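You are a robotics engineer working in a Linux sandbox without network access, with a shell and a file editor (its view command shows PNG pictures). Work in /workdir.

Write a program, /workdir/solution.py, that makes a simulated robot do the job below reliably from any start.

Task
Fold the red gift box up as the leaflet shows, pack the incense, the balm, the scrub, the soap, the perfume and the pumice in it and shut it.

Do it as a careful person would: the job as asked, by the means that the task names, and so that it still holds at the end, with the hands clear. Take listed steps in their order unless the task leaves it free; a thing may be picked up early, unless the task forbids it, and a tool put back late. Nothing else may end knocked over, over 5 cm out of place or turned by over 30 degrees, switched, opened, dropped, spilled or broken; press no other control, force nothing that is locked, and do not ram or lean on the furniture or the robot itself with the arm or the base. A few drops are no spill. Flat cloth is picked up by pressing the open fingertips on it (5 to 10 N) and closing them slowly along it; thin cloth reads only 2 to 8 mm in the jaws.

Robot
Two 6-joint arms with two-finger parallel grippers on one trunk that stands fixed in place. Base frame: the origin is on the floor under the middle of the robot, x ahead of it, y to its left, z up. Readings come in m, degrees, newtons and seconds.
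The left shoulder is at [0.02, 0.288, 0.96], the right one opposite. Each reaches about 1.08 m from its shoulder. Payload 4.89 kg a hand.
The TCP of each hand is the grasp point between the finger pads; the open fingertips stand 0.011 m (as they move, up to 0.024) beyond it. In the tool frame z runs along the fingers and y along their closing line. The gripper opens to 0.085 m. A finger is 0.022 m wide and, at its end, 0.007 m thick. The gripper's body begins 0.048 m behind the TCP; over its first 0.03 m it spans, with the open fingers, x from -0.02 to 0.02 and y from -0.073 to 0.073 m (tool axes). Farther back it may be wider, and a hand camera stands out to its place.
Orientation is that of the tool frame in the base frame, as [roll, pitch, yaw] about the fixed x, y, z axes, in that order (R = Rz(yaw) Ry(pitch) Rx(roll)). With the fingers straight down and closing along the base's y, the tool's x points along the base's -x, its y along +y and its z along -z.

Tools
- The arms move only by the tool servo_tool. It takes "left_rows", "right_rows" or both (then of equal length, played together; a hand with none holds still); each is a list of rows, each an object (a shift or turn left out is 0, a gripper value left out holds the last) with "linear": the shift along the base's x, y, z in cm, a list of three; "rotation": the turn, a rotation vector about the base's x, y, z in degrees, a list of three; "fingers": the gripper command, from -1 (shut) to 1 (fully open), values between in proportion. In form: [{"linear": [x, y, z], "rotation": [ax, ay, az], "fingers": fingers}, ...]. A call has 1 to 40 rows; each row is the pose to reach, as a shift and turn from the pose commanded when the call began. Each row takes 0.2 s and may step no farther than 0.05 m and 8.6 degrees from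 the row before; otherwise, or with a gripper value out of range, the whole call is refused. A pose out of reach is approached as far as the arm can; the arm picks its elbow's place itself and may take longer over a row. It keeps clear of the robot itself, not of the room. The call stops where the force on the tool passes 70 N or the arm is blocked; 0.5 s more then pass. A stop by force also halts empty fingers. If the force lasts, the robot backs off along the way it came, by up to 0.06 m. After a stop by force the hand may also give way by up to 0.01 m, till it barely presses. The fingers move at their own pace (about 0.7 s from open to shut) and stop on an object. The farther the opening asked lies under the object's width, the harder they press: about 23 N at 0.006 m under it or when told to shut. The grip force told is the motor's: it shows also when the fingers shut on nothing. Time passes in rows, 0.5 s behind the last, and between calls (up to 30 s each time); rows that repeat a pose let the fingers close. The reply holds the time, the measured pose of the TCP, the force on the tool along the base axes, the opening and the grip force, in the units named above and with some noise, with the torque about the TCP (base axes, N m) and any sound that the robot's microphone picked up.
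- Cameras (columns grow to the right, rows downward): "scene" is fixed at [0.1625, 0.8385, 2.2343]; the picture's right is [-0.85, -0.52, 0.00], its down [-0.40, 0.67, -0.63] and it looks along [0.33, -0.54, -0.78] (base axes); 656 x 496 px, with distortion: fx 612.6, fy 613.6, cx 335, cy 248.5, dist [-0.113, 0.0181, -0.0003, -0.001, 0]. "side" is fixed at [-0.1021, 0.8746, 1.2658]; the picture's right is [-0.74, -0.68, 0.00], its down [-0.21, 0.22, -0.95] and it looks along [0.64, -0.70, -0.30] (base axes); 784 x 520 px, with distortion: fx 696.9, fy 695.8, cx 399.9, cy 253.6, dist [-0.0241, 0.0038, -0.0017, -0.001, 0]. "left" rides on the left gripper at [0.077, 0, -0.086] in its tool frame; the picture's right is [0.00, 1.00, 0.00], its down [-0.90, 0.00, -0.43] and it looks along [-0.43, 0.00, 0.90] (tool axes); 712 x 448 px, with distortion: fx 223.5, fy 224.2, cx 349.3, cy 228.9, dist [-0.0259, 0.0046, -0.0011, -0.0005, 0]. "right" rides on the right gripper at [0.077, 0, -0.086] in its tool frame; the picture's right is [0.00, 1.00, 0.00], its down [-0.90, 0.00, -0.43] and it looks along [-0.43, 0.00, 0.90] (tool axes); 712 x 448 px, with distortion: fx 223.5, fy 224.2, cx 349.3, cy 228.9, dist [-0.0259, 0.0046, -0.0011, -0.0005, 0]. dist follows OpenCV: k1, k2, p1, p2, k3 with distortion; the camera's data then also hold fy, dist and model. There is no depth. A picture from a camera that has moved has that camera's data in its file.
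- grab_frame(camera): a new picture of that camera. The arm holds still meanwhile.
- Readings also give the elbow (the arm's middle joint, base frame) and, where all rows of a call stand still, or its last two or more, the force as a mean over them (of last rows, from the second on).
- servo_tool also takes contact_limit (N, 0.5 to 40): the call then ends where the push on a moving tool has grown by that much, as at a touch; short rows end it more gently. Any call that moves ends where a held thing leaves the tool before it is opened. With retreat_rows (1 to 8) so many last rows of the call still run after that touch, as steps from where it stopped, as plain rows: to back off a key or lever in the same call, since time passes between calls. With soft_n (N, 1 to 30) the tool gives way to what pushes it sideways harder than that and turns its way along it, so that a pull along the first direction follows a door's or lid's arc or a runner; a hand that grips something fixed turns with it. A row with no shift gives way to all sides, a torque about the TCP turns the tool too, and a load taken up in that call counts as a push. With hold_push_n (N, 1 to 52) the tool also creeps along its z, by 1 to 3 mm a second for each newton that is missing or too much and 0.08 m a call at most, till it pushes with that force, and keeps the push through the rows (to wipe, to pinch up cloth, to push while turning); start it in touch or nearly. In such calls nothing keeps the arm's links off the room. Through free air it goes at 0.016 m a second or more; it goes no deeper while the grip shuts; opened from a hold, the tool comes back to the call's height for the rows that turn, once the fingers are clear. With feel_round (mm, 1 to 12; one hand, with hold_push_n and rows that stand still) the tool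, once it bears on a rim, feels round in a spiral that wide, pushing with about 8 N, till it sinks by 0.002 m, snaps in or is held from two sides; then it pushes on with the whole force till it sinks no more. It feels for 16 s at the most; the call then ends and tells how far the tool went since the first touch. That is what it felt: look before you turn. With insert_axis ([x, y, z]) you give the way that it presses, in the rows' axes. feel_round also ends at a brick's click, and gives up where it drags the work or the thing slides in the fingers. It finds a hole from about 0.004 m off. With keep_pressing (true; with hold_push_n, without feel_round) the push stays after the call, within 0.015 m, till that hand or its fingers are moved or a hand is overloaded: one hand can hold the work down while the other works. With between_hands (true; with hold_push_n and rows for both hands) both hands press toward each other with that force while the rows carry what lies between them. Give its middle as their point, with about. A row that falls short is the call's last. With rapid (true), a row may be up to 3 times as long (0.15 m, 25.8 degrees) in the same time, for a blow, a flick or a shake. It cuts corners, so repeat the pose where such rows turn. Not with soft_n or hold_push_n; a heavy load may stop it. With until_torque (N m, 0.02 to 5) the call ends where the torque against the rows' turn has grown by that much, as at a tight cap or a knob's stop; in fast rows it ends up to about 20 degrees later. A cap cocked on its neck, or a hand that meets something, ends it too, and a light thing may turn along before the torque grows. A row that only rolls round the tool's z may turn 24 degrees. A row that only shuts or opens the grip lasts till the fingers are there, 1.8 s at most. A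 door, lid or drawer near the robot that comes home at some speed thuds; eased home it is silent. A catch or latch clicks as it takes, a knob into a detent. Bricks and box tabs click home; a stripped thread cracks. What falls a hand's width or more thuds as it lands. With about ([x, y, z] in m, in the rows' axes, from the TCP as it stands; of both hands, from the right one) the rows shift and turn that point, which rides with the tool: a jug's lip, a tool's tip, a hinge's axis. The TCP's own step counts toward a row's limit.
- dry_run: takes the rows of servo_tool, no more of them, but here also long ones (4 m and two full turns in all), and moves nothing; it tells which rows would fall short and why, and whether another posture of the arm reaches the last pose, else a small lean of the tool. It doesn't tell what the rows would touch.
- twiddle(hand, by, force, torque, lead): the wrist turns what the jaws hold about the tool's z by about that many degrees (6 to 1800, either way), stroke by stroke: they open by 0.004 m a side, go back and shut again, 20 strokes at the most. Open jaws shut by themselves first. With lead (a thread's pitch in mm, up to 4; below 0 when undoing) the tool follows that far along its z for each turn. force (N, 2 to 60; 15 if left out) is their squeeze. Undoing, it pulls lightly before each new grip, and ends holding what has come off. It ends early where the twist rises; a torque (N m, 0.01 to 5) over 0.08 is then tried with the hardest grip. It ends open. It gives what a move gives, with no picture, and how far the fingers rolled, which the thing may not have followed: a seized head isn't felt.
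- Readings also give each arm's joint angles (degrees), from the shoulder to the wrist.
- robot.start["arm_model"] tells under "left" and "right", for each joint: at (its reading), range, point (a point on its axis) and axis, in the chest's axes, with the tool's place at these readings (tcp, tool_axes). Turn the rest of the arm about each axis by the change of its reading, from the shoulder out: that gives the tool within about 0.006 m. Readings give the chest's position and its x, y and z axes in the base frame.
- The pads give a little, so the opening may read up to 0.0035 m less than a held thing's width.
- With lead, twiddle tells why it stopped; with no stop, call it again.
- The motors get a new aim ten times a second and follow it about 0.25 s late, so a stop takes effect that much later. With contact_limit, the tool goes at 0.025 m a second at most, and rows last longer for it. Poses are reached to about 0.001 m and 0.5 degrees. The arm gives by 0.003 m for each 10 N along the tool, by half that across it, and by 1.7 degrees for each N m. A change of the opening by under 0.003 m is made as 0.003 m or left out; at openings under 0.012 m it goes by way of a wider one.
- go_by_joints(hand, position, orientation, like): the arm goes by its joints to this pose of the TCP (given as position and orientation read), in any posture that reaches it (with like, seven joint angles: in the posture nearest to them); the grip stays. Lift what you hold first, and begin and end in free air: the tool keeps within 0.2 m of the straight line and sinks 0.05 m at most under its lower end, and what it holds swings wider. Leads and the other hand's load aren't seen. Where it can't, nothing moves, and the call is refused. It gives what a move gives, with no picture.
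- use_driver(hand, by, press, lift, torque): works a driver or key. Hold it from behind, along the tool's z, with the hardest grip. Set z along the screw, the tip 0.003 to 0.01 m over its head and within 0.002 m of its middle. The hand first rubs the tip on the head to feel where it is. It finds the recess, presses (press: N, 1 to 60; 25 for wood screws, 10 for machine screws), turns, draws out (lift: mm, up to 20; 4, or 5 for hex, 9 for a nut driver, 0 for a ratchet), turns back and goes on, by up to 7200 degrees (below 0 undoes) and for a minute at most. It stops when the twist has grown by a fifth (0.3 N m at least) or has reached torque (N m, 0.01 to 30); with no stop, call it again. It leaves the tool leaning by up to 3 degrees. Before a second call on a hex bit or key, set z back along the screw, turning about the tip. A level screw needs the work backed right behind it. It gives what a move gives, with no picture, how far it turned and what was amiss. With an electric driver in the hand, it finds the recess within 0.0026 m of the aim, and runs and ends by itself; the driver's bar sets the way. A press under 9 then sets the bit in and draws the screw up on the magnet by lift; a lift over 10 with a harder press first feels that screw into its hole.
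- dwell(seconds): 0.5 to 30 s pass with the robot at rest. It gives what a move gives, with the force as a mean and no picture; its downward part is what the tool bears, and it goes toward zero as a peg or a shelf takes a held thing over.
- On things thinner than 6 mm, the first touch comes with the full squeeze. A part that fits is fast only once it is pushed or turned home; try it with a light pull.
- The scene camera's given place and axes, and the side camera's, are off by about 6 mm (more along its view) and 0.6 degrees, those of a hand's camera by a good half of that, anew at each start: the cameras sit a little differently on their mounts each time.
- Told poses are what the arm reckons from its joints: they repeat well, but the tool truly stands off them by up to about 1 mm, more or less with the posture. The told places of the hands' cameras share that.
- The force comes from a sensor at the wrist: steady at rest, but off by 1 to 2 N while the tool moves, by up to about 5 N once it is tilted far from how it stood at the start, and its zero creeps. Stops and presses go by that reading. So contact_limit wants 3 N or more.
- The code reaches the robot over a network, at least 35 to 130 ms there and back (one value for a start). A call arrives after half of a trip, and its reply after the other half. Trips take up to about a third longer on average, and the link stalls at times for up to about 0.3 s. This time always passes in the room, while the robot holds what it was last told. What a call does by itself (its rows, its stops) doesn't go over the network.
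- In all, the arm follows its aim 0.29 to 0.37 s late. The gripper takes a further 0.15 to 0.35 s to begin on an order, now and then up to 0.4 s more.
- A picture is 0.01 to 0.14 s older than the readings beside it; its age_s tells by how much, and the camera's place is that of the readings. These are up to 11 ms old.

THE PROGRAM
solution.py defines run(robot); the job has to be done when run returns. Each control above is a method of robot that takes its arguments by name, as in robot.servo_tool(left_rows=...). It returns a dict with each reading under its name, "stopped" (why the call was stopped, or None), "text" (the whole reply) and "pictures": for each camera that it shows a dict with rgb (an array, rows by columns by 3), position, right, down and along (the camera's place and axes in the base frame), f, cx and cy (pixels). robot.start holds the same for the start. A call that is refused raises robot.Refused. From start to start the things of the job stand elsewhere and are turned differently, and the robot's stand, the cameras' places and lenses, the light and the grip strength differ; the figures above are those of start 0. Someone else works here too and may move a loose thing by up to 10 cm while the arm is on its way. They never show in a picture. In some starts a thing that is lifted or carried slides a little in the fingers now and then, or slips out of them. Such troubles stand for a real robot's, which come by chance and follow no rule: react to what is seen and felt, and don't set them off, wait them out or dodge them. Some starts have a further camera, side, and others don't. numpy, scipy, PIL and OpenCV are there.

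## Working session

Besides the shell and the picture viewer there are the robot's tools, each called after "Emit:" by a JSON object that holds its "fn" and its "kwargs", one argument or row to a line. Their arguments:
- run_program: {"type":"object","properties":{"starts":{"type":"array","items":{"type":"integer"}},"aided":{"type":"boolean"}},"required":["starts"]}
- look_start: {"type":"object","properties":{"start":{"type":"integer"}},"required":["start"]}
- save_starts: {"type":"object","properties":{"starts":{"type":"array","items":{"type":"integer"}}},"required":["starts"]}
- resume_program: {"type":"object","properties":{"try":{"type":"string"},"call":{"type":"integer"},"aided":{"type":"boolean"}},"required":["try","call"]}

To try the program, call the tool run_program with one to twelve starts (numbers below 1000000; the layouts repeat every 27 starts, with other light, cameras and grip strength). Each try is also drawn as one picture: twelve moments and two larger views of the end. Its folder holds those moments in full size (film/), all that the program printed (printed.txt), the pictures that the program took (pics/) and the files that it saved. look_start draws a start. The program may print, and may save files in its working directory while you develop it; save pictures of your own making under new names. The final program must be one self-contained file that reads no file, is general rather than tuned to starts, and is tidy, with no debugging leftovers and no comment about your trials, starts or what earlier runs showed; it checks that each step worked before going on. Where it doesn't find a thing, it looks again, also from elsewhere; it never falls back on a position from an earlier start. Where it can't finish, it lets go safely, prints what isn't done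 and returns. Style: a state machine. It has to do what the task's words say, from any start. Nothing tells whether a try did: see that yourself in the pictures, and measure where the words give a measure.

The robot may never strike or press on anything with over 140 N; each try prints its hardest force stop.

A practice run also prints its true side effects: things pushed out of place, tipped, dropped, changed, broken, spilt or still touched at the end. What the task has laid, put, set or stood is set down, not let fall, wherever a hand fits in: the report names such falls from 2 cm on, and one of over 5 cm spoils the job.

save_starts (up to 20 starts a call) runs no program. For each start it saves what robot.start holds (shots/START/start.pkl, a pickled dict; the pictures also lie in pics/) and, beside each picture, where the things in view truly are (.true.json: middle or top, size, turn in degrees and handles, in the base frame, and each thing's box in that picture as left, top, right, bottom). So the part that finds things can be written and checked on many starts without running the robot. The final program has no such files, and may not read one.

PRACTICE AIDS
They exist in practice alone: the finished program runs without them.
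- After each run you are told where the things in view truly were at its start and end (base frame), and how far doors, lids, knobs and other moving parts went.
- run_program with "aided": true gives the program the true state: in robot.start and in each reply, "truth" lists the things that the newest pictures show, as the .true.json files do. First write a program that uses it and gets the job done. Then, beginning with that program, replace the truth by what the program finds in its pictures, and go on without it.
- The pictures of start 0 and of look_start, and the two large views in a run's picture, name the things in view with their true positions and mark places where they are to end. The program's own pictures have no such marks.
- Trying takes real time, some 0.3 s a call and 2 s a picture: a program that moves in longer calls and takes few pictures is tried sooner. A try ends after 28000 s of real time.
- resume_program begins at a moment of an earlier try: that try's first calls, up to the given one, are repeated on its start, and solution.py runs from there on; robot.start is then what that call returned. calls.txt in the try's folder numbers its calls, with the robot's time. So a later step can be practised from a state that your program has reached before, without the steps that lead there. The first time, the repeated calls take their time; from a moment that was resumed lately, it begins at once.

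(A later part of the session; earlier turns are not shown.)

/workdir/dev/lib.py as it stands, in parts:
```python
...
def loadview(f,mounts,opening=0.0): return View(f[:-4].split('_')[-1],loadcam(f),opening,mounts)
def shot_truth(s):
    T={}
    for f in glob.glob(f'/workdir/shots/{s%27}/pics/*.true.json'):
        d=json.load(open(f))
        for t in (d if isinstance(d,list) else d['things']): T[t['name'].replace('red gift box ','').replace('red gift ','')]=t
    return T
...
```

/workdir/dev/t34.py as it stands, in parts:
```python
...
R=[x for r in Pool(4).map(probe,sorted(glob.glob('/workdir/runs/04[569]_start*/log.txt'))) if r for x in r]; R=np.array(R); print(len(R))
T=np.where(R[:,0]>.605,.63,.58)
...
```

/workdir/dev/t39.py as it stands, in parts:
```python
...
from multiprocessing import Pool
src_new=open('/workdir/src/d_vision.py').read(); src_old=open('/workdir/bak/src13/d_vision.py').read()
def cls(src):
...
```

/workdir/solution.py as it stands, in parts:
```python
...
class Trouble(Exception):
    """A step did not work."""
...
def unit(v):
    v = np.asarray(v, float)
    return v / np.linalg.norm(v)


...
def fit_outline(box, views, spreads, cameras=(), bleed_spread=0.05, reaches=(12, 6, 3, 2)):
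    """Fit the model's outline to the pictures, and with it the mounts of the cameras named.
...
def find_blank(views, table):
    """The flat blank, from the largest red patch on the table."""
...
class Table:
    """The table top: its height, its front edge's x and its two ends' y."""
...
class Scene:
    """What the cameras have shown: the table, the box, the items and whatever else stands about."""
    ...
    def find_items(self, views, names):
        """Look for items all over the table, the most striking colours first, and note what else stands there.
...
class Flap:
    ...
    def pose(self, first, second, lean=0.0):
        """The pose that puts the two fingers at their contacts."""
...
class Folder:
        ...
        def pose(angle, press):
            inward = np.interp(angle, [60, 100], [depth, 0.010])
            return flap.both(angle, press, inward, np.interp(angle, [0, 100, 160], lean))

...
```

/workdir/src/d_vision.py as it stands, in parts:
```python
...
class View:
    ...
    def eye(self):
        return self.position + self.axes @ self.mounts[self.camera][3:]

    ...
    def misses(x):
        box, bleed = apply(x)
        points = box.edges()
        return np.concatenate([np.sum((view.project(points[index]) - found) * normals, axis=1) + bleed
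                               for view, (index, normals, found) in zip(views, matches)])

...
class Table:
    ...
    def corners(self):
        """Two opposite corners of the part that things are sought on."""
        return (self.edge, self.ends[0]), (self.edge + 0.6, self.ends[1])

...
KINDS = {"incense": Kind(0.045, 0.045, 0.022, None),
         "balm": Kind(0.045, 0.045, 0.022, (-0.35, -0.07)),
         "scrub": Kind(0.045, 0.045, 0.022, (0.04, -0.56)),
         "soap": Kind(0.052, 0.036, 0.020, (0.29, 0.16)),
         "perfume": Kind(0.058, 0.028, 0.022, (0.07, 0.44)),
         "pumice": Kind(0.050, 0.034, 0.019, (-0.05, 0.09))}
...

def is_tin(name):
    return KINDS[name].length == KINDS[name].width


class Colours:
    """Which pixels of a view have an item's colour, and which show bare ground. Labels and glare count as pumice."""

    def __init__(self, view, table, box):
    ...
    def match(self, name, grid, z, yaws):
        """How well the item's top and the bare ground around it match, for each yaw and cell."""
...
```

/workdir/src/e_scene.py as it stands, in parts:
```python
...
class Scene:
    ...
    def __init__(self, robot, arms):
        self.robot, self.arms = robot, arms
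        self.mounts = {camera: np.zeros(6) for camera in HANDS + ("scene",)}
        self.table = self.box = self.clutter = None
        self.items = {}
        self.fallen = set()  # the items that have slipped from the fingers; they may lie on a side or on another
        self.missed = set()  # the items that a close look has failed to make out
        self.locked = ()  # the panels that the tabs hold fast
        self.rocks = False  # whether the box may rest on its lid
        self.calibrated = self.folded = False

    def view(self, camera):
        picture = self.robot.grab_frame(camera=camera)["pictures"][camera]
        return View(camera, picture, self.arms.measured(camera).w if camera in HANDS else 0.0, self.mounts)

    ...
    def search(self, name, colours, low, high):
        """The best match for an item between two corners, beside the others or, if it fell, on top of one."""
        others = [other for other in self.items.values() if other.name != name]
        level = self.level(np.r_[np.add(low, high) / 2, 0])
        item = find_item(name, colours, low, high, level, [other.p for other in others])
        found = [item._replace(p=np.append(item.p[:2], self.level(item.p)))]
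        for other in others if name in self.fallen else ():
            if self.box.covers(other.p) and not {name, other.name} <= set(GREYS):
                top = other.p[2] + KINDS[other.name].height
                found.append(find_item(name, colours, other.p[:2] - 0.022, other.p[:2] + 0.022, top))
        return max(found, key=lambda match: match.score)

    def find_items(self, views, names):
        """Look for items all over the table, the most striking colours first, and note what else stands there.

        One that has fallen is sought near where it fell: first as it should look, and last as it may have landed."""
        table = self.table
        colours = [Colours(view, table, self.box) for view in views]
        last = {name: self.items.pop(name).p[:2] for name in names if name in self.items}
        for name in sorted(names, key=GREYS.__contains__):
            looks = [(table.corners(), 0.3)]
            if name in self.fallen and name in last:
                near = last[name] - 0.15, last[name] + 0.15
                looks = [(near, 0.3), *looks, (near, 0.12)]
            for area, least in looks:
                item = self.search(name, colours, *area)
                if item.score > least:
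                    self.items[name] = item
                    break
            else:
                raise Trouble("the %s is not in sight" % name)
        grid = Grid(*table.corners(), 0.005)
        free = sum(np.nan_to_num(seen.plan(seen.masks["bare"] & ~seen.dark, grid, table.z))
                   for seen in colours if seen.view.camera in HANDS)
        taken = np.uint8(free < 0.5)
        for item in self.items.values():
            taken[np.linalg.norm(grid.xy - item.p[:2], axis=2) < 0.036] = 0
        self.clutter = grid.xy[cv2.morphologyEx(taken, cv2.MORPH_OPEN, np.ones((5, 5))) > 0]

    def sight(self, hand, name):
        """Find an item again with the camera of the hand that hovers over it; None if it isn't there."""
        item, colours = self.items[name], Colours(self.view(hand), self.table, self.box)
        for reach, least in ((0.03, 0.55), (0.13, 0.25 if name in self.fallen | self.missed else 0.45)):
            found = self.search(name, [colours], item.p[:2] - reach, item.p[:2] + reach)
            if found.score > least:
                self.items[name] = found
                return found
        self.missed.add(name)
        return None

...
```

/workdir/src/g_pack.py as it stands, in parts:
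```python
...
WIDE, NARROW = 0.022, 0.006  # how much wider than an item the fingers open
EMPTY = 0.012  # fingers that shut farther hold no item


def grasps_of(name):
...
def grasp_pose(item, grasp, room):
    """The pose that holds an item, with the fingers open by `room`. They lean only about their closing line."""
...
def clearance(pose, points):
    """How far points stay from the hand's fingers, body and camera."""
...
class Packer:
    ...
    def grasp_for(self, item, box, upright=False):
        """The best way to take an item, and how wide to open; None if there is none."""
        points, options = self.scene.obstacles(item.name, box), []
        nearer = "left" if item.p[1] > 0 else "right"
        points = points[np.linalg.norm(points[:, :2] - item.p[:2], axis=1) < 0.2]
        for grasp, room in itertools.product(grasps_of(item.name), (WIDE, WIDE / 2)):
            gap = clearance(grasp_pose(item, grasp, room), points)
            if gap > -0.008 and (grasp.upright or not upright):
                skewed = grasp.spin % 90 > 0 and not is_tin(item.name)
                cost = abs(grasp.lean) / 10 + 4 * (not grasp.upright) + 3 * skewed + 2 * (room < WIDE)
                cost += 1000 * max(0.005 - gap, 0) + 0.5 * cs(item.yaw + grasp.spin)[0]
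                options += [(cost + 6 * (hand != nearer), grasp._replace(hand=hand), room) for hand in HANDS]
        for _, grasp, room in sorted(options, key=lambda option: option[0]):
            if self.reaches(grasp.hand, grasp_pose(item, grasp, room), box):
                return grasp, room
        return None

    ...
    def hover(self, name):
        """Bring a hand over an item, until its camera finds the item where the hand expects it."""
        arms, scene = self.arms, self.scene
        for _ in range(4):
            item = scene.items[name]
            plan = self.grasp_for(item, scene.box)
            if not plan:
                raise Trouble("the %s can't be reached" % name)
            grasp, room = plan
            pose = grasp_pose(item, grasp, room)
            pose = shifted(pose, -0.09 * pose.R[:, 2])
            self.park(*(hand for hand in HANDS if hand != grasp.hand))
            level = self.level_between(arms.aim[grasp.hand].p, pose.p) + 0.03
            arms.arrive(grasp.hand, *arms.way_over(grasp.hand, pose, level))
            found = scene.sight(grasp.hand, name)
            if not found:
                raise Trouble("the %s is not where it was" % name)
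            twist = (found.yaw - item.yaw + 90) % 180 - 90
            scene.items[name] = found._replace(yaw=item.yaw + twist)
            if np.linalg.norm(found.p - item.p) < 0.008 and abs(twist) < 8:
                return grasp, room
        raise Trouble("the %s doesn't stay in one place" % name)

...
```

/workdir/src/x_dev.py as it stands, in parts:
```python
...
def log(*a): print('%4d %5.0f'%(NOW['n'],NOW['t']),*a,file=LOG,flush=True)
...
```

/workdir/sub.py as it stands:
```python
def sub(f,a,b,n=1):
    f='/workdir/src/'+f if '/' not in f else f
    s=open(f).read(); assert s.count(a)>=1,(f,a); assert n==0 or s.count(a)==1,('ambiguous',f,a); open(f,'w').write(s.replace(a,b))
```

```bash
cd /workdir && grep -n "missed" src/*.py dev/lib.py && python - <<'E'
from sub import sub
sub('src/e_scene.py',"""        self.missed = set()  # the items that a close look has failed to make out
""","""        self.misses = {name: [] for name in KINDS}  # the directions from which a close look has failed to make one out
""")
sub('src/e_scene.py',"""                if item.score > least:
                    self.items[name] = item
                    break
            else:
                raise Trouble("the %s is not in sight" % name)
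""","""                if item.score > least:
                    break
            else:  # glare may hide it in the views that count most
                item = best_of(self.search(name, [seen], *table.corners()) for seen in colours)
                if item.score < 0.6:
                    raise Trouble("the %s is not in sight" % name)
            self.items[name] = item
""")
sub('src/e_scene.py',"""        return max(found, key=lambda match: match.score)
""","""        return best_of(found)
""")
sub('src/d_vision.py',"""def is_tin(name):
    return KINDS[name].length == KINDS[name].width
""","""def is_tin(name):
    return KINDS[name].length == KINDS[name].width


def best_of(items):
    return max(items, key=lambda item: item.score)
""")
sub('src/e_scene.py',"""(0.13, 0.25 if name in self.fallen | self.missed else 0.45)):""","""(0.13, 0.25 if name in self.fallen or self.misses[name] else 0.45)):""")
sub('src/e_scene.py',"""        self.missed.add(name)
""","""        self.misses[name].append(unit(colours.view.eye() - item.p))
""")
sub('src/g_pack.py',"""EMPTY = 0.012  # fingers that shut farther hold no item
""","""EMPTY = 0.012  # fingers that shut farther hold no item
TO_CAMERA = unit((0.077, 0, -0.18))  # from an item to the camera of the hand that hovers over it, in tool axes
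""")
sub('src/g_pack.py',"""            gap = clearance(grasp_pose(item, grasp, room), points)
            if gap > -0.008""","""            pose = grasp_pose(item, grasp, room)
            gap = clearance(pose, points)
            if gap > -0.008""")
sub('src/g_pack.py',"""                options += [(cost + 6""","""                cost += 2.5 * sum(way @ pose.R @ TO_CAMERA > 0.87 for way in self.scene.misses[item.name])
                options += [(cost + 6""")
sub('src/g_pack.py','''"""The best way to take an item, and how wide to open; None if there is none."""''','''"""The best way to take an item, and how wide to open; None if there is none.

        Ways from which the camera has missed the item before count as worse."""''')
E
./mk.sh && awk 'length>120' solution.py && python -m pyflakes solution.py; cat mk.sh; cat src/x_dev.py | head -100
```

```text
src/e_scene.py:27:        self.missed = set()  # the items that a close look has failed to make out
src/e_scene.py:105:        for reach, least in ((0.03, 0.55), (0.13, 0.25 if name in self.fallen | self.missed else 0.45)):
src/e_scene.py:110:        self.missed.add(name)
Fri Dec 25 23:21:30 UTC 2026
#!/bin/bash
# mk.sh [dev [STOP_STATE|-] [state.pkl]]   (no args: the final program)
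cd /workdir; cat src/[a-w]_*.py > solution.py
if [ "$1" = dev ]; then cat src/x_dev.py >> solution.py
python3 - "$2" "$3" >> solution.py <<'P'
import sys,pickle
stop,f=sys.argv[1:3]; h=''
if f:
    st=pickle.load(open(f,'rb')); st['n']=int(f[-7:-4]); h=pickle.dumps(st).hex()
print('STOP=%r\nRESUME=%r'%('' if stop=='-' else stop,h))
P
fi
python3 -m py_compile solution.py; date


# ---- dev only ----
import time, pickle
np.set_printoptions(precision=4,suppress=True,linewidth=200)
SHORT={'right side':'rs','left side':'ls','right front ear':'rfe','left front ear':'lfe','right back ear':'rbe','left back ear':'lbe','front wall':'fw','wall top':'wt','inner wall':'iw','back wall':'bw','lid':'lid','lid flap':'flap','right lid wing':'rw','left lid wing':'lw'}
PIV={'right side':(.1015,0),'left side':(-.1015,0),'right front ear':(.1266,-.0783),'left front ear':(-.1266,-.0783),'right back ear':(.1266,.0783),'left back ear':(-.1266,.0783),'front wall':(0,-.0815),'wall top':(0,-.1306),'inner wall':(0,-.1374),'back wall':(0,.0815),'lid':(0,.1305),'lid flap':(0,.2835),'right lid wing':(.097,.2072),'left lid wing':(-.097,.2072)}
TRUE={}; LOG=open('log.txt','w'); NOW={'t':0,'n':0}
def log(*a): print('%4d %5.0f'%(NOW['n'],NOW['t']),*a,file=LOG,flush=True)
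def note(r):
    NOW['n']+=1; NOW['t']=r.get('time',NOW['t']); t=r.get('truth') or []
    if isinstance(t,dict): t=t.get('things',t)
    NOW['new']={x['name'].replace('red gift box ','').replace('red gift ',''):x for x in t}; TRUE.update(NOW['new'])
def angles(T): return ' '.join(f"{s}={T[n]['now']:.0f}" for n,s in SHORT.items() if n in T and abs(T[n]['now'])>0.7)
def true_box():
    T=NOW['new']; b=TRUE['box']; a=np.radians(b['yaw']); c=np.array(b['centre'][:2])
    N=[n for n in PIV if n in T and T[n]['pivot'][2]<0.7445 and not ('ear' in n)]
    P=np.array([(0,0)]+[PIV[n] for n in N]); Q=np.array([c]+[T[n]['pivot'][:2] for n in N])
    x=least_squares(lambda x: np.r_[(P@turn(UP,np.degrees(x[2]))[:2,:2].T+x[:2]-Q).ravel(),0.06*(x[2]-a)],np.r_[c,a]).x
    return Box([x[0],x[1],0.74],np.degrees(x[2])+90)
PREV={}
def DELTA(b):
    out=[]
    now=(tuple(b.get('centre',())),b.get('yaw'))
    if PREV.get('box')!=now: out.append('box%s %s t%s'%(list(now[0]),now[1],b.get('tilt'))); PREV['box']=now
    for n,s in SHORT.items():
        if n in NOW['new'] and abs(NOW['new'][n]['now']-PREV.get(n,0))>1.5: PREV[n]=NOW['new'][n]['now']; out.append('%s=%.0f'%(s,PREV[n]))
    for n in KINDS:
        if n in NOW['new']:
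            c=np.array(NOW['new'][n]['centre'])
            if n in PREV and np.linalg.norm(c-PREV[n])>0.0025: out.append('%s%s'%(n,c.tolist())); PREV[n]=c
            PREV.setdefault(n,c)
    return ' '.join(out)
class Spy:
    def __init__(s,r): s.r=r; s.start=r.start; s.Refused=r.Refused; s.job=None
    def grab_frame(s,**k):
        r=s.r.grab_frame(**k); note(r); return r
    def servo_tool(s,**k):
        r=s.r.servo_tool(**k); note(r)
        import inspect
        who='<'.join([f.function for f in inspect.stack(0)[2:9] if f.function not in ('play','move','move_both','arrive','run','wrapped','<module>','_run_code','_run_module_code','run_path')][:2])
        H=[h for h in HANDS if h+'_rows' in k]; b=TRUE.get('box',{}); ax=s.job.box.axes if s.job and s.job.box else np.eye(3)
        log('  .',who,*['%s F%s w%.1f'%(h[0],np.round(np.array(r.get(h+'_mean force') or r[h+'_ft_force'])@ax,0),1000*r[h+'_opening']) for h in H],DELTA(b),(r['stopped'] or '')[:70].replace('stopped in ','').replace('the force on the tool changed by as much as was asked','TOUCH').replace('the force on the tool changed by','TOUCH'),*[l for l in r['text'].split('\n') if 'heard' in l])
        return r
def spy(cls,name,after):
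    f=getattr(cls,name)
    def wrapped(self,*a,**k):
        t=time.time(); r=f(self,*a,**k); after(self,r,a,time.time()-t); return r
    setattr(cls,name,wrapped)
def both(b):
    n,f=('right','left') if b.V[1]<0 else ('left','right')
    for k,v in b.angles.items():
        name=k.replace('near',n).replace('far',f).replace('wing','lid wing').replace('flap','lid flap')
        if name in TRUE: yield k,v,TRUE[name]['now']
_fit=fit_outline
def fit_outline(*a,**k):
    r=_fit(*a,**k); NOW['agree']=NOW.get('agree',[])[-3:]+[r[1]]; return r
def a_track(s,r,a,dt):
    b=s.box; e=''
    if 'box' in TRUE: t=true_box(); e='err %s %.2f'%((1000*(b.origin-t.origin)).round(1),b.heading-t.heading)
    log('track',len(a[0]),b.origin,'%.1f'%b.heading,e,'n%s mv %.1f'%(max(NOW['agree'][-2:]),1000*r)+(' floor=%d'%b.angles['floor'] if s.rocks else ''),' '.join('%s=%.0f/%.0f'%(k,v,t) for k,v,t in both(b) if abs(v-t)>5 or k in (a[1] if len(a)>1 else ())),'%.1fs'%dt if dt>1 else '')
def ierr(it):
    if it is None: return 'None'
    e=''
    if it.name in TRUE: T=TRUE[it.name]; e=' err %s %.0f'%((1000*(it.p[:2]-T['centre'][:2])).round(0),0 if is_tin(it.name) else (it.yaw-T['yaw']+90)%180-90)
    return '%s %s %.0f s%.2f%s'%(it.name,it.p.round(3),it.yaw,it.score,e)
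spy(Scene,'track',a_track)
spy(Scene,'sight',lambda s,r,a,dt: log('sight',ierr(r),'uv',r and s.box.local(r.p).round(3),'%.1fs'%dt))
spy(Scene,'find_items',lambda s,r,a,dt: log('items','%.1fs'%dt,'table %.4f %.3f'%(s.table.z,s.table.edge),np.round(s.table.ends,3),*['\n           '+ierr(i) for i in s.items.values()]))
spy(Packer,'hover',lambda s,r,a,dt: log('hover',a[0],r,'%.1fs'%dt))
spy(Packer,'spot_for',lambda s,r,a,dt: log('spot',r.p,r.yaw,'%.1fs'%dt))
spy(Packer,'slot_for',lambda s,r,a,dt: log('slot',r and (s.scene.box.local(r.p).round(3),round(r.yaw)),'%.1fs'%dt))
spy(Packer,'set_down',lambda s,r,a,dt: log('set',a[0].name,TRUE.get(a[0].name)))
spy(Job,'after_trouble',lambda s,r,a,dt: log('TROUBLE',a[0],a[1],'->',r))
def save(job,nxt):
    sc=job.scene
    st=dict(state=nxt,mounts=sc.mounts,table=sc.table and vars(sc.table),box=sc.box and (sc.box.origin,sc.box.heading,sc.box.angles),clutter=sc.clutter,items={k:tuple(v) for k,v in sc.items.items()},resume=job.resume,locked=sc.locked,folded=sc.folded,rocks=sc.rocks,packed=job.packed,model=job.arms.robot.start['arm_model'])
    pickle.dump(st,open('state_%03d.pkl'%NOW['n'],'wb')); log('STATE ->',nxt,{c:(1000*m).round(1).tolist() for c,m in sc.mounts.items() if m.any()} if nxt=='align' else '')
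for _n in STATES: spy(Job,_n,lambda s,r,a,dt: save(s,r))
def run(robot):
    robot=Spy(robot); state='survey'
    st=pickle.loads(bytes.fromhex(RESUME)) if RESUME else None
    if st: robot.start.setdefault('arm_model',st['model']); NOW['n']=st['n']
    job=robot.job=Job(robot)
    if st:
        sc=job.scene; state=st['state']; sc.mounts.update(st['mounts']); sc.table=Table.__new__(Table); vars(sc.table).update(st['table'])
        sc.box=Box(*st['box']); sc.clutter=st['clutter']; sc.items={k:Item(*v) for k,v in st['items'].items()}; job.resume=st['resume']; sc.locked=st.get('locked',()); job.packed=st['packed']; sc.calibrated=st['resume']!='calibrate'; sc.rocks=st.get('rocks',False); sc.folded=st.get('folded',st['resume'] in ('pack','shut'))
    if STOP:
        setattr(job,STOP,lambda: None)
    job.run(state)
python3.13: No module named pyflakes
```

```bash
cd /workdir/dev && cat > t43.py <<'E'
from lib import *
import os
for n,run in ((231,'056'),(228,'056'),(240,'060')):
    d='/workdir/runs/%s_start%d'%(run,n); T=shot_truth(n)
    fs=sorted(f for f in glob.glob(d+'/pics/*.png') if not os.path.basename(f).startswith('000'))[:5]
    sc=Scene(None,None); V=[loadview(f,sc.mounts) for f in fs]
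    box=find_blank(V[:2],0.75); box.origin[2]=0.74; sc.box=fit_outline(box,V[:4],{"x":.01,"y":.01,"heading":2},reaches=(12,8,6))[0]
    sc.table=Table(V[:4],sc.box)
    for sel,names in (([0,1,2,3,4],list(KINDS)),([0,4],['incense','scrub'])):
        sc.items={}; sc.find_items([V[i] for i in sel],names)
        print(n,sel,[(k,'%.2f'%i.score,round(1000*np.linalg.norm(i.p[:2]-T[k]['centre'][:2]))) for k,i in sc.items.items()])
E
export OMP_NUM_THREADS=1 OPENBLAS_NUM_THREADS=1; python t43.py; cd .. && ./mk.sh dev - && cat >> solution.py <<'E'
_search=Scene.search; _sight=Scene.sight
def _forced(self,hand,name):
    if len(self.misses[name])<1 and name in ('incense','soap','scrub','pumice'):
        self.search=lambda *a: _search(self,*a)._replace(score=0.0)
        r=_sight(self,hand,name); del self.search; log('FORCED MISS',name,self.misses[name]); return r
    log('look from',unit(self.arms.aim[hand].R@TO_CAMERA))
    return _sight(self,hand,name)
Scene.sight=_forced
E
python -m py_compile solution.py; cat lg.sh
```

```text
231 [0, 1, 2, 3, 4] [('balm', '0.73', 4), ('scrub', '0.70', 4), ('soap', '0.75', 1), ('perfume', '0.66', 5), ('incense', '0.38', 6), ('pumice', '0.76', 5)]
231 [0, 4] [('scrub', '0.78', 4), ('incense', '0.37', 6)]
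228 [0, 1, 2, 3, 4] [('balm', '0.86', 6), ('scrub', '0.78', 2), ('soap', '0.74', 1), ('perfume', '0.68', 7), ('incense', '0.41', 1), ('pumice', '0.78', 4)]
228 [0, 4] [('scrub', '0.82', 2), ('incense', '0.33', 1)]
240 [0, 1, 2, 3, 4] [('balm', '0.73', 2), ('scrub', '0.54', 1), ('soap', '0.71', 4), ('perfume', '0.54', 5), ('incense', '0.59', 4), ('pumice', '0.79', 4)]
240 [0, 4] [('scrub', '0.62', 18), ('incense', '0.66', 18)]
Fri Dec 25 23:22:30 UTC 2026
#!/bin/bash
# lg.sh RUN [from [to]] : brief log (no servo lines); lg.sh -v RUN from to : all lines; lg.sh -t RUN: troubles only
V=0; if [ "$1" = -v ]; then V=1; shift; fi
if [ "$1" = -t ]; then for d in /workdir/runs/$2*; do echo "== $d $(tail -1 $d/log.txt | cut -c1-40)"; grep "TROUBLE\|heard\|passed\|blocked" $d/log.txt | grep -v "click, click" | cut -c1-${W:-170}; done; exit; fi
for d in /workdir/runs/$1*; do echo "== $d"; awk -v a=${2:-0} -v b=${3:-99999} -v V=$V '{ if ($1 ~ /^[0-9]+$/) n=$1; if (n>=a && n<=b && (V || $3!="." || /heard|blocked|passed/)) print }' $d/log.txt | cut -c1-${W:-200}; done
```

Emit:
{"fn": "run_program", "kwargs": {
  "starts": [240,231,244],
  "aided": true
}}

```text
start 240: the program ran to its end; ended at 1375 s after 591 calls; force stops 0; side effects: none; picture: runs/061_start240/film.png
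truly, at the start (base frame, m): red gift box middle [0.795, 0.016, 0.741], turned -178.0 degrees; incense middle [0.791, 0.279, 0.751], turned -53.0 degrees; red gift box inside top [0.795, 0.014, 0.743], turned -178.0 degrees; balm middle [0.696, 0.303, 0.751], turned 175.0 degrees; scrub middle [0.634, 0.177, 0.751], turned -42.0 degrees; soap middle [0.676, -0.51, 0.75], turned -139.0 degrees; perfume middle [0.621, -0.307, 0.751], turned -76.0 degrees; pumice middle [0.885, -0.464, 0.749], turned 39.0 degrees; red gift box right lid wing middle [0.686, -0.198, 0.741], turned to 0.0 degrees (shut 90.0, open 0.0); red gift box right front ear middle [0.666, 0.12, 0.741], turned to -0.0 degrees (shut 90.0, open 0.0); red gift box inner wall middle [0.79, 0.178, 0.741], turned to -0.0 degrees (shut 90.0, open 0.0); red gift box wall top middle [0.791, 0.15, 0.741], turned to -0.0 degrees (shut 90.0, open 0.0); red gift box lid flap middle [0.804, -0.288, 0.741], turned to 0.0 degrees (shut 90.0, open 0.0); red gift box front wall middle [0.792, 0.122, 0.741], turned to -0.0 degrees (shut 90.0, open 0.0); red gift box right back ear middle [0.672, -0.093, 0.741], turned to 0.0 degrees (shut 90.0, open 0.0); red gift box lid middle [0.801, -0.191, 0.741], turned to 0.0 degrees (shut 90.0, open 0.0)
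truly, at the end (base frame, m): red gift box middle [0.7, 0.042, 0.741], turned -180.0 degrees; incense middle [0.752, 0.021, 0.754], turned -144.0 degrees; red gift box inside top [0.7, 0.04, 0.743], turned -180.0 degrees; balm middle [0.698, 0.013, 0.754], turned -5.0 degrees; scrub middle [0.643, 0.021, 0.754], turned 47.0 degrees; soap middle [0.749, 0.077, 0.753], turned 89.0 degrees; perfume middle [0.699, 0.075, 0.754], turned 90.0 degrees; pumice middle [0.65, 0.076, 0.752], turned -90.0 degrees; red gift box wall top middle [0.699, 0.12, 0.79], turned to 90.8 degrees (shut 90.0, open 0.0); red gift box front wall middle [0.699, 0.124, 0.766], turned to 89.4 degrees (shut 90.0, open 0.0); red gift box lid flap middle [0.7, 0.112, 0.77], turned to 86.8 degrees (shut 90.0, open 0.0); red gift box inner wall middle [0.7, 0.117, 0.766], turned to 88.3 degrees (shut 90.0, open 0.0); red gift box left front ear middle [0.771, 0.121, 0.766], turned to 89.6 degrees (shut 90.0, open 0.0); red gift box right front ear middle [0.627, 0.12, 0.766], turned to 89.6 degrees (shut 90.0, open 0.0)
truly, parts that move: red gift box right lid wing turns from 90 (shut) to 0 (open) degrees: 0 at the start, 0 to 172 on the way, 89.9 at the end; red gift box right front ear turns from 90 (shut) to 0 (open) degrees: -0 at the start, -31.1 to 167.5 on the way, 89.6 at the end; red gift box inner wall turns from 90 (shut) to 0 (open) degrees: -0 at the start, -0 to 110.7 on the way, 88.3 at the end; red gift box wall top turns from 90 (shut) to 0 (open) degrees: -0 at the start, -0 to 95 on the way, 90.8 at the end; red gift box lid flap turns from 90 (shut) to 0 (open) degrees: 0 at the start, 0 to 106 on the way, 86.8 at the end; red gift box front wall turns from 90 (shut) to 0 (open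) degrees: -0 at the start, -0.1 to 91 on the way, 89.4 at the end; red gift box right back ear turns from 90 (shut) to 0 (open) degrees: 0 at the start, -31.1 to 167.4 on the way, 89.4 at the end; red gift box lid turns from 90 (shut) to 0 (open) degrees: 0 at the start, -0.8 to 92.8 on the way, 92.8 at the end
Trouble in moving things out of the box's way: the incense is not where it was
Trouble in moving things out of the box's way: the scrub is not where it was
Trouble in raising the back wall: the box lies away from its place
Trouble in packing the six things: the incense is not between the fingers
Trouble in packing the six things: the incense is not where it was
Trouble in packing the six things: the soap is not where it was
Trouble in packing the six things: the pumice is not where it was
Done: the box is folded, packed and shut.

start 231: the program ran to its end; ended at 1212 s after 507 calls; force stops 0; side effects: none; picture: runs/061_start231/film.png
truly, at the start (base frame, m): red gift box middle [0.804, -0.008, 0.741], turned 160.0 degrees; incense middle [0.652, 0.295, 0.751], turned -18.0 degrees; red gift box inside top [0.804, -0.009, 0.743], turned 160.0 degrees; balm middle [0.72, 0.403, 0.751], turned 130.0 degrees; scrub middle [0.858, 0.238, 0.751], turned -156.0 degrees; soap middle [0.764, -0.424, 0.75], turned 68.0 degrees; perfume middle [0.958, -0.438, 0.751], turned 104.0 degrees; pumice middle [0.958, -0.348, 0.749], turned -180.0 degrees; red gift box lid flap middle [0.698, -0.292, 0.741], turned to 0.0 degrees (shut 90.0, open 0.0); red gift box right side middle [0.686, 0.037, 0.741], turned to 0.0 degrees (shut 90.0, open 0.0); red gift box right front ear middle [0.724, 0.137, 0.741], turned to -0.0 degrees (shut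 90.0, open 0.0); red gift box right back ear middle [0.649, -0.063, 0.741], turned to 0.0 degrees (shut 90.0, open 0.0); red gift box lid middle [0.732, -0.202, 0.741], turned to 0.0 degrees (shut 90.0, open 0.0); red gift box right lid wing middle [0.622, -0.164, 0.741], turned to 0.0 degrees (shut 90.0, open 0.0); red gift box left lid wing middle [0.839, -0.245, 0.741], turned to 0.0 degrees (shut 90.0, open 0.0); red gift box front wall middle [0.841, 0.092, 0.741], turned to -0.0 degrees (shut 90.0, open 0.0)
truly, at the end (base frame, m): red gift box middle [0.702, 0.039, 0.741], turned 179.0 degrees; incense middle [0.756, 0.016, 0.754], turned 71.0 degrees; red gift box inside top [0.702, 0.037, 0.743], turned 179.0 degrees; balm middle [0.701, 0.008, 0.754], turned -50.0 degrees; scrub middle [0.646, 0.017, 0.754], turned -67.0 degrees; soap middle [0.752, 0.072, 0.753], turned -91.0 degrees; perfume middle [0.702, 0.071, 0.754], turned -91.0 degrees; pumice middle [0.654, 0.073, 0.752], turned -90.0 degrees; red gift box wall top middle [0.703, 0.118, 0.79], turned to 91.4 degrees (shut 90.0, open 0.0); red gift box front wall middle [0.703, 0.121, 0.766], turned to 89.4 degrees (shut 90.0, open 0.0); red gift box lid flap middle [0.703, 0.109, 0.77], turned to 86.9 degrees (shut 90.0, open 0.0); red gift box inner wall middle [0.703, 0.114, 0.766], turned to 87.7 degrees (shut 90.0, open 0.0); red gift box left front ear middle [0.775, 0.117, 0.766], turned to 89.6 degrees (shut 90.0, open 0.0); red gift box right front ear middle [0.631, 0.118, 0.766], turned to 89.6 degrees (shut 90.0, open 0.0)
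truly, parts that move: red gift box lid flap turns from 90 (shut) to 0 (open) degrees: 0 at the start, 0 to 107.6 on the way, 86.9 at the end; red gift box right side turns from 90 (shut) to 0 (open) degrees: 0 at the start, 0 to 148.9 on the way, 89.6 at the end; red gift box right front ear turns from 90 (shut) to 0 (open) degrees: -0 at the start, -33.9 to 166.3 on the way, 89.6 at the end; red gift box right back ear turns from 90 (shut) to 0 (open) degrees: 0 at the start, -33.9 to 166.8 on the way, 89.4 at the end; red gift box lid turns from 90 (shut) to 0 (open) degrees: 0 at the start, -0.7 to 92.7 on the way, 92.7 at the end; red gift box right lid wing turns from 90 (shut) to 0 (open) degrees: 0 at the start, 0 to 172 on the way, 91.5 at the end; red gift box left lid wing turns from 90 (shut) to 0 (open) degrees: 0 at the start, 0 to 172 on the way, 94.6 at the end; red gift box front wall turns from 90 (shut) to 0 (open) degrees: -0 at the start, -0 to 90.6 on the way, 89.4 at the end
Trouble in packing the six things: the incense is not where it was
Trouble in packing the six things: the scrub is not where it was
Trouble in packing the six things: the soap is not where it was
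Trouble in packing the six things: the pumice is not where it was
Done: the box is folded, packed and shut.

start 244: the program ran to its end; ended at 1172 s after 516 calls; force stops 0; side effects: none; picture: runs/061_start244/film.png
truly, at the start (base frame, m): red gift box middle [0.77, 0.031, 0.741], turned -172.0 degrees; incense middle [0.762, 0.383, 0.751], turned -73.0 degrees; red gift box inside top [0.77, 0.03, 0.743], turned -172.0 degrees; balm middle [0.681, 0.305, 0.751], turned 108.0 degrees; scrub middle [1.013, 0.261, 0.751], turned 97.0 degrees; soap middle [0.747, -0.352, 0.75], turned -159.0 degrees; perfume middle [0.993, -0.294, 0.751], turned 165.0 degrees; pumice middle [0.806, -0.434, 0.749], turned 99.0 degrees; red gift box inner wall middle [0.749, 0.191, 0.741], turned to 0.0 degrees (shut 90.0, open 0.0); red gift box wall top middle [0.752, 0.164, 0.741], turned to -0.0 degrees (shut 90.0, open 0.0); red gift box front wall middle [0.756, 0.137, 0.741], turned to -0.0 degrees (shut 90.0, open 0.0); red gift box right front ear middle [0.631, 0.121, 0.741], turned to -0.0 degrees (shut 90.0, open 0.0); red gift box right lid wing middle [0.683, -0.192, 0.741], turned to 0.0 degrees (shut 90.0, open 0.0); red gift box left front ear middle [0.881, 0.154, 0.741], turned to -0.0 degrees (shut 90.0, open 0.0); red gift box right back ear middle [0.659, -0.09, 0.741], turned to 0.0 degrees (shut 90.0, open 0.0); red gift box lid flap middle [0.81, -0.27, 0.741], turned to 0.0 degrees (shut 90.0, open 0.0)
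truly, at the end (base frame, m): red gift box middle [0.754, 0.04, 0.741], turned 180.0 degrees; incense middle [0.81, 0.018, 0.754], turned -164.0 degrees; red gift box inside top [0.754, 0.038, 0.743], turned 180.0 degrees; balm middle [0.754, 0.01, 0.754], turned -72.0 degrees; scrub middle [0.699, 0.018, 0.754], turned 156.0 degrees; soap middle [0.803, 0.075, 0.753], turned 89.0 degrees; perfume middle [0.755, 0.071, 0.754], turned -92.0 degrees; pumice middle [0.707, 0.075, 0.752], turned 89.0 degrees; red gift box wall top middle [0.754, 0.119, 0.79], turned to 91.1 degrees (shut 90.0, open 0.0); red gift box front wall middle [0.754, 0.122, 0.766], turned to 89.4 degrees (shut 90.0, open 0.0); red gift box lid flap middle [0.754, 0.11, 0.77], turned to 87.0 degrees (shut 90.0, open 0.0); red gift box right front ear middle [0.681, 0.119, 0.766], turned to 89.6 degrees (shut 90.0, open 0.0); red gift box inner wall middle [0.754, 0.115, 0.766], turned to 88.0 degrees (shut 90.0, open 0.0); red gift box left front ear middle [0.826, 0.118, 0.766], turned to 89.6 degrees (shut 90.0, open 0.0)
truly, parts that move: red gift box inner wall turns from 90 (shut) to 0 (open) degrees: 0 at the start, 0 to 111.8 on the way, 88 at the end; red gift box wall top turns from 90 (shut) to 0 (open) degrees: -0 at the start, -0 to 95 on the way, 91.1 at the end; red gift box front wall turns from 90 (shut) to 0 (open) degrees: -0 at the start, -0 to 90.8 on the way, 89.4 at the end; red gift box right front ear turns from 90 (shut) to 0 (open) degrees: -0 at the start, -29.2 to 167 on the way, 89.6 at the end; red gift box right lid wing turns from 90 (shut) to 0 (open) degrees: 0 at the start, 0 to 172 on the way, 90.9 at the end; red gift box left front ear turns from 90 (shut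) to 0 (open) degrees: -0 at the start, -19.6 to 167.4 on the way, 89.6 at the end; red gift box right back ear turns from 90 (shut) to 0 (open) degrees: 0 at the start, -29.1 to 166.3 on the way, 89.4 at the end; red gift box lid flap turns from 90 (shut) to 0 (open) degrees: 0 at the start, 0 to 105 on the way, 87 at the end
Trouble in packing the six things: the incense is not where it was
Trouble in packing the six things: the scrub is not where it was
Trouble in packing the six things: the soap is not where it was
Trouble in packing the six things: the pumice is not where it was
Done: the box is folded, packed and shut.
```

```bash
cd /workdir/dev && sed -i "s/(\[0,4\],\['incense','scrub'\])/([0,0,0,4],['incense','scrub'])/; s/for sel,names in ((\[0,1,2,3,4\],list(KINDS)),/for sel,names in (/; s/'scrub'\])):/'scrub']),):/" t43.py && OMP_NUM_THREADS=1 python t43.py; cd ..; W=170 ./lg.sh 061_start240 | grep "FORCED\|look from\|hover\|TROUBLE\|sight" | head -70
```

```text
231 [0, 0, 0, 4] [('scrub', '0.77', 4), ('incense', '0.87', 6)]
228 [0, 0, 0, 4] [('scrub', '0.81', 2), ('incense', '0.32', 632)]
240 [0, 0, 0, 4] [('scrub', '0.63', 1), ('incense', '0.59', 18)]
  16    40 sight None uv None 0.7s
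  16    40 FORCED MISS incense [array([-0.3529,  0.0038,  0.9356])]
  17    41 TROUBLE clear the incense is not where it was -> survey
  29    75 look from [-0.0023 -0.3917  0.9201]
  30    75 sight incense [0.792 0.28  0.74 ] 0 s0.42 err [1. 1.] 0 uv [-0.011 -0.265  0.   ] 0.7s
  30    75 hover incense (Grasp(hand='left', spin=270, lean=0, width=0.045, short=0.0, upright=True), 0.022) 9.0s
  42    98 sight None uv None 0.6s
  42    98 FORCED MISS scrub [array([-0.3562, -0.0008,  0.9344])]
  43    99 TROUBLE clear the scrub is not where it was -> survey
  55   137 look from [ 0.0035 -0.3885  0.9214]
  56   137 sight scrub [0.635 0.18  0.74 ] 0 s0.81 err [1. 3.] 0 uv [ 0.148 -0.17   0.   ] 0.6s
  56   137 hover scrub (Grasp(hand='left', spin=270, lean=0, width=0.045, short=0.0, upright=True), 0.022) 10.6s
  68   165 look from [-0.1077  0.38    0.9187]
  69   165 sight perfume [ 0.621 -0.306  0.74 ] 105 s0.73 err [-0.  1.] 1 uv [0.18  0.315 0.   ] 0.7s
  69   165 hover perfume (Grasp(hand='right', spin=0, lean=0, width=0.028, short=0.0, upright=True), 0.022) 3.4s
 272   610 TROUBLE back_wall the box lies away from its place -> survey
 391   916 look from [ 0.0035 -0.3901  0.9208]
 392   916 sight incense [0.803 0.314 0.74 ] 0 s0.37 err [-0. -1.] 0 uv [-0.105 -0.273  0.   ] 0.7s
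 392   916 hover incense (Grasp(hand='left', spin=270, lean=0, width=0.045, short=0.0, upright=True), 0.022) 2.8s
 398   932 TROUBLE pack the incense is not between the fingers -> survey
 412   971 look from [ 0.0092 -0.3916  0.9201]
 413   971 sight None uv None 0.6s
 414   975 TROUBLE pack the incense is not where it was -> survey
 428  1013 look from [0.0032 0.3965 0.918 ]
 429  1013 sight incense [0.783 0.269 0.74 ] 0 s0.82 err [1. 2.] 0 uv [-0.084 -0.228  0.   ] 0.6s
 429  1013 hover incense (Grasp(hand='left', spin=90, lean=0, width=0.045, short=0.0, upright=True), 0.022) 2.5s
 439  1035 look from [ 0.3965 -0.0032  0.918 ]
 440  1035 sight incense [0.751 0.019 0.743] 0 s0.85 err [-1. -0.] 0 uv [-0.053  0.022  0.003] 0.6s
 445  1048 look from [-0.3949 -0.0027  0.9187]
 446  1048 sight balm [0.695 0.304 0.74 ] 0 s0.89 err [-1.  1.] 0 uv [ 0.004 -0.264  0.   ] 0.6s
 446  1048 hover balm (Grasp(hand='left', spin=180, lean=0, width=0.045, short=0.0, upright=True), 0.022) 2.3s
 457  1072 look from [ 0.3885 -0.0016  0.9215]
 458  1072 sight balm [0.696 0.011 0.743] 0 s0.82 err [-2.  0.] 0 uv [0.002 0.029 0.003] 0.6s
 463  1086 look from [ 0.0023 -0.3965  0.918 ]
 464  1086 sight scrub [0.638 0.372 0.74 ] 0 s0.74 err [-1. -1.] 0 uv [ 0.061 -0.331  0.   ] 0.6s
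 464  1086 hover scrub (Grasp(hand='left', spin=270, lean=0, width=0.045, short=0.0, upright=True), 0.022) 2.7s
 475  1113 look from [ 0.3916 -0.0092  0.9201]
 476  1113 sight scrub [0.641 0.019 0.743] 0 s0.83 err [-2.  0.] 0 uv [0.057 0.022 0.003] 0.6s
 482  1126 sight None uv None 1.0s
 482  1126 FORCED MISS soap [array([-0.2665, -0.2226,  0.9378])]
 483  1130 TROUBLE pack the soap is not where it was -> survey
 497  1165 look from [0.3007 0.2535 0.9194]
 498  1165 sight soap [ 0.676 -0.51   0.74 ] 40 s0.76 err [0. 0.] -0 uv [0.023 0.551 0.   ] 0.7s
 498  1165 hover soap (Grasp(hand='right', spin=0, lean=0, width=0.036, short=0.0, upright=True), 0.022) 2.8s
 509  1192 look from [ 0.0066 -0.3949  0.9187]
 510  1192 sight soap [0.747 0.077 0.743] 90 s0.74 err [-1.  3.] 0 uv [-0.048 -0.036  0.003] 0.7s
 514  1202 look from [-0.0985  0.3775  0.9208]
 515  1202 sight perfume [ 0.638 -0.39   0.74 ] 105 s0.73 err [-1.  1.] 0 uv [0.06  0.431 0.   ] 0.9s
 515  1202 hover perfume (Grasp(hand='right', spin=0, lean=0, width=0.028, short=0.0, upright=True), 0.022) 2.9s
 525  1226 look from [-0.006  -0.3965  0.918 ]
 526  1226 sight perfume [0.698 0.075 0.743] 90 s0.67 err [-1.  2.] 0 uv [ 0.    -0.034  0.003] 0.7s
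 531  1236 sight None uv None 0.9s
 531  1236 FORCED MISS pumice [array([-0.2745, -0.2156,  0.9371])]
 532  1240 TROUBLE pack the pumice is not where it was -> survey
 546  1266 look from [0.3032 0.2505 0.9194]
 547  1266 sight pumice [ 0.885 -0.464  0.74 ] 39 s0.85 err [-0. -0.] 0 uv [-0.186  0.505  0.   ] 0.7s
 547  1266 hover pumice (Grasp(hand='right', spin=0, lean=0, width=0.034, short=0.0, upright=True), 0.022) 2.7s
 558  1293 look from [-0.0094 -0.3933  0.9194]
 559  1293 sight pumice [0.649 0.076 0.743] 92 s0.74 err [-1.  2.] 2 uv [ 0.05  -0.035  0.003] 0.7s
```

```bash
cd /workdir && python - <<'E'
from sub import sub
sub('src/e_scene.py',"""                item = self.search(name, colours, *area)
                if item.score > least:
                    break
            else:  # glare may hide it in the views that count most
                item = best_of(self.search(name, [seen], *table.corners()) for seen in colours)
                if item.score < 0.6:
                    raise Trouble("the %s is not in sight" % name)
            self.items[name] = item
""","""                item = self.search_past_glare(name, colours, area)
                if item.score > least:
                    self.items[name] = item
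                    break
            else:
                raise Trouble("the %s is not in sight" % name)
""")
sub('src/e_scene.py',"""    def find_items(self, views, names):""","""    def search_past_glare(self, name, colours, area):
        \"\"\"The best match in all views together or, where that is weak, a clear match in one of them.\"\"\"
        item = self.search(name, colours, *area)
        singles = [self.search(name, [seen], *area) for seen in colours if item.score < 0.45]
        return best_of([item] + [single for single in singles if single.score > 0.65])

    def find_items(self, views, names):""")
E
cd dev; OMP_NUM_THREADS=1 python t43.py; cd ..; W=220 ./lg.sh -v 061_start240 391 400; python - <<'E'
import cv2,numpy as np,glob
fs=[glob.glob('/workdir/runs/061_start240/pics/%03d_*.png'%k)[0] for k in (30,392,413,429)]
cv2.imwrite('/tmp/v.png',np.hstack([cv2.resize(cv2.imread(f)[130:330,250:450],None,fx=1.5,fy=1.5) for f in fs]))
E
```

```text
231 [0, 0, 0, 4] [('scrub', '0.77', 4), ('incense', '0.87', 6)]
228 [0, 0, 0, 4] [('scrub', '0.81', 2), ('incense', '0.87', 1)]
240 [0, 0, 0, 4] [('scrub', '0.63', 1), ('incense', '0.59', 18)]
== /workdir/runs/061_start240
 391   916   . hover<stow l F[-0. -0.  1.] w67.6  
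 391   916 look from [ 0.0035 -0.3901  0.9208]
 392   916 sight incense [0.803 0.314 0.74 ] 0 s0.37 err [-0. -1.] 0 uv [-0.105 -0.273  0.   ] 0.7s
 392   916 hover incense (Grasp(hand='left', spin=270, lean=0, width=0.045, short=0.0, upright=True), 0.022) 2.8s
 392   916 slot (array([-0.055,  0.022,  0.003]), -270) 0.3s
 393   918   . take<stow l F[-0. -0.  0.] w67.6  
 394   921   . touch<take l F[-0. -0.  1.] w67.6 incense[0.782, 0.267, 0.751] 
 395   922   . grip<take l F[ 0. -0.  0.] w0.0  
 396   924   . take<stow l F[ 0. -0.  0.] w0.0  
 397   925   . grip<take l F[ 0. -0.  0.] w67.6  
 398   932   . touch<withdraw l F[ 0. -1. -0.] w67.6  
 398   932 TROUBLE pack the incense is not between the fingers -> survey
 399   937   . overview<survey l F[ 0. -1. -0.] w0.0 r F[1. 0. 0.] w0.0  Traceback (most recent call last):
  File "<stdin>", line 2, in <module>
IndexError: list index out of range
```

View /tmp/v.png

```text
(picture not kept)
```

```bash
cd /workdir && ls runs/061_start240/pics | grep png | tr '\n' ' ' | cut -c1-1500; python - <<'E'
import cv2,numpy as np,glob
fs=sum([glob.glob('/workdir/runs/061_start240/pics/%03d_*.png'%k) for k in (30,392,413,429)],[]); print(fs)
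if fs: cv2.imwrite('/tmp/v2.png',np.hstack([cv2.resize(cv2.imread(f)[130:330,250:450],None,fx=1.5,fy=1.5) for f in fs]))
E
```

```text
000_left.png 000_right.png 000_scene.png 000_side.png 002_left.png 003_right.png 014_left.png 015_right.png 016_scene.png 020_left.png 024_left.png 025_right.png 027_left.png 028_right.png 031_left.png 032_right.png 033_scene.png 037_left.png 053_left.png 057_left.png 058_right.png 061_left.png 062_right.png 064_left.png 065_right.png 066_scene.png 070_left.png 086_right.png 100_left.png 101_right.png 104_left.png 105_right.png 106_scene.png 126_left.png 127_right.png 143_left.png 144_right.png 146_left.png 147_right.png 150_left.png 151_right.png 154_left.png 155_right.png 157_left.png 158_right.png 161_left.png 162_right.png 164_left.png 165_right.png 170_left.png 187_left.png 188_right.png 192_left.png 200_left.png 201_right.png 205_right.png 220_left.png 221_right.png 225_left.png 240_left.png 241_right.png 246_left.png 268_left.png 269_right.png 274_left.png 311_left.png 312_right.png 314_left.png 315_right.png 317_left.png 318_right.png 319_scene.png 328_left.png 329_right.png 334_right.png 344_left.png 345_right.png 351_right.png 369_left.png 370_right.png 377_right.png 385_left.png 386_right.png 393_right.png 409_left.png 410_right.png 418_left.png 419_right.png 421_left.png 422_right.png 424_left.png 425_right.png 426_scene.png 435_left.png 436_right.png 438_left.png 447_left.png 448_right.png 450_left.png 451_right.png 453_left.png 454_right.png 455_scene.png 457_left.png 458_right.png 460_left.png 463_left.png 464_right.png 466_left.png 467_right.png 469_left.png 4
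[]
```

```bash
cd /workdir && ls runs/061_start240/pics | grep "^4[6-9].*png" | tr '\n' ' '; python - <<'E'
import cv2,numpy as np,glob,json
fs=[]
for f in sorted(glob.glob('/workdir/runs/061_start240/pics/*_left.json')):
    p=json.load(open(f))['position']; k=int(f.split('/')[-1][:3])
    if p[2]<0.97 and (k==37 or 437<k<490): fs.append(f[:-4]+'png'); print(k,p)
cv2.imwrite('/tmp/v2.png',np.hstack([cv2.resize(cv2.imread(f)[130:330,250:450],None,fx=1.4,fy=1.4) for f in fs[:4]]))
E
```

```text
460_left.png 463_left.png 464_right.png 466_left.png 467_right.png 469_left.png 470_right.png 471_scene.png 473_left.png 474_right.png 476_left.png 487_left.png 491_left.png 492_right.png 494_left.png 37 [0.7904, 0.1977, 0.9449]
438 [0.8017, 0.2365, 0.9457]
460 [0.7822, 0.1888, 0.945]
476 [0.7784, 0.3444, 0.9445]
487 [0.8302, 0.0188, 0.948]
```

View /tmp/v2.png

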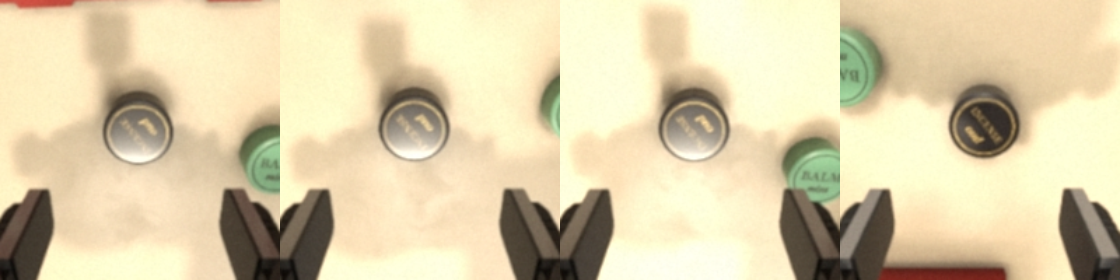

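```bash
cd /workdir && ./mk.sh && awk 'length>120' solution.py; grep -n "dev only\|TRUE\|truth\|pickle\|open(" solution.py; cp -r src bak/src14; cp solution.py bak/solution_062.py; diff bak/solution_059.py solution.py
```

```text
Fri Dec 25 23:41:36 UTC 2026
601a602,605
> def best_of(items):
>     return max(items, key=lambda item: item.score)
> 
> 
622c626,627
<             self.masks[name] = (toward > 0.5 * size) & (toward < 1.8 * size + 0.05) & (aside < 0.05 + 0.2 * toward)
---
>             palest = min(0.5 * size, 0.16)  # the lamp's sheen washes strong colours out
>             self.masks[name] = (toward > palest) & (toward < 1.8 * size + 0.05) & (aside < 0.05 + 0.2 * toward)
642c647
<         lettering = np.ones((int(0.0025 / grid.cell) * 2 + 1,) * 2)
---
>         lettering, label = (np.ones((int(size / grid.cell) * 2 + 1,) * 2) for size in (0.0025, 0.014))
643a649,650
>         if name not in GREYS:
>             top = np.maximum(top, cv2.morphologyEx(body, cv2.MORPH_CLOSE, label))
719c726
<         self.missed = set()  # the items that a close look has failed to make out
---
>         self.misses = {name: [] for name in KINDS}  # the directions from which a close look has failed to make one out
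765c772,778
<         return max(found, key=lambda match: match.score)
---
>         return best_of(found)
> 
>     def search_past_glare(self, name, colours, area):
>         """The best match in all views together or, where that is weak, a clear match in one of them."""
>         item = self.search(name, colours, *area)
>         singles = [self.search(name, [seen], *area) for seen in colours if item.score < 0.45]
>         return best_of([item] + [single for single in singles if single.score > 0.65])
780c793
<                 item = self.search(name, colours, *area)
---
>                 item = self.search_past_glare(name, colours, area)
797c810
<         for reach, least in ((0.03, 0.55), (0.13, 0.25 if name in self.fallen | self.missed else 0.45)):
---
>         for reach, least in ((0.03, 0.55), (0.13, 0.25 if name in self.fallen or self.misses[name] else 0.45)):
802c815
<         self.missed.add(name)
---
>         self.misses[name].append(unit(colours.view.eye() - item.p))
1214a1228
> TO_CAMERA = unit((0.077, 0, -0.18))  # from an item to the camera of the hand that hovers over it, in tool axes
1275c1289,1291
<         """The best way to take an item, and how wide to open; None if there is none."""
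---
>         """The best way to take an item, and how wide to open; None if there is none.
> 
>         Ways from which the camera has missed the item before count as worse."""
1280c1296,1297
<             gap = clearance(grasp_pose(item, grasp, room), points)
---
>             pose = grasp_pose(item, grasp, room)
>             gap = clearance(pose, points)
1284a1302
>                 cost += 2.5 * sum(way @ pose.R @ TO_CAMERA > 0.87 for way in self.scene.misses[item.name])
```

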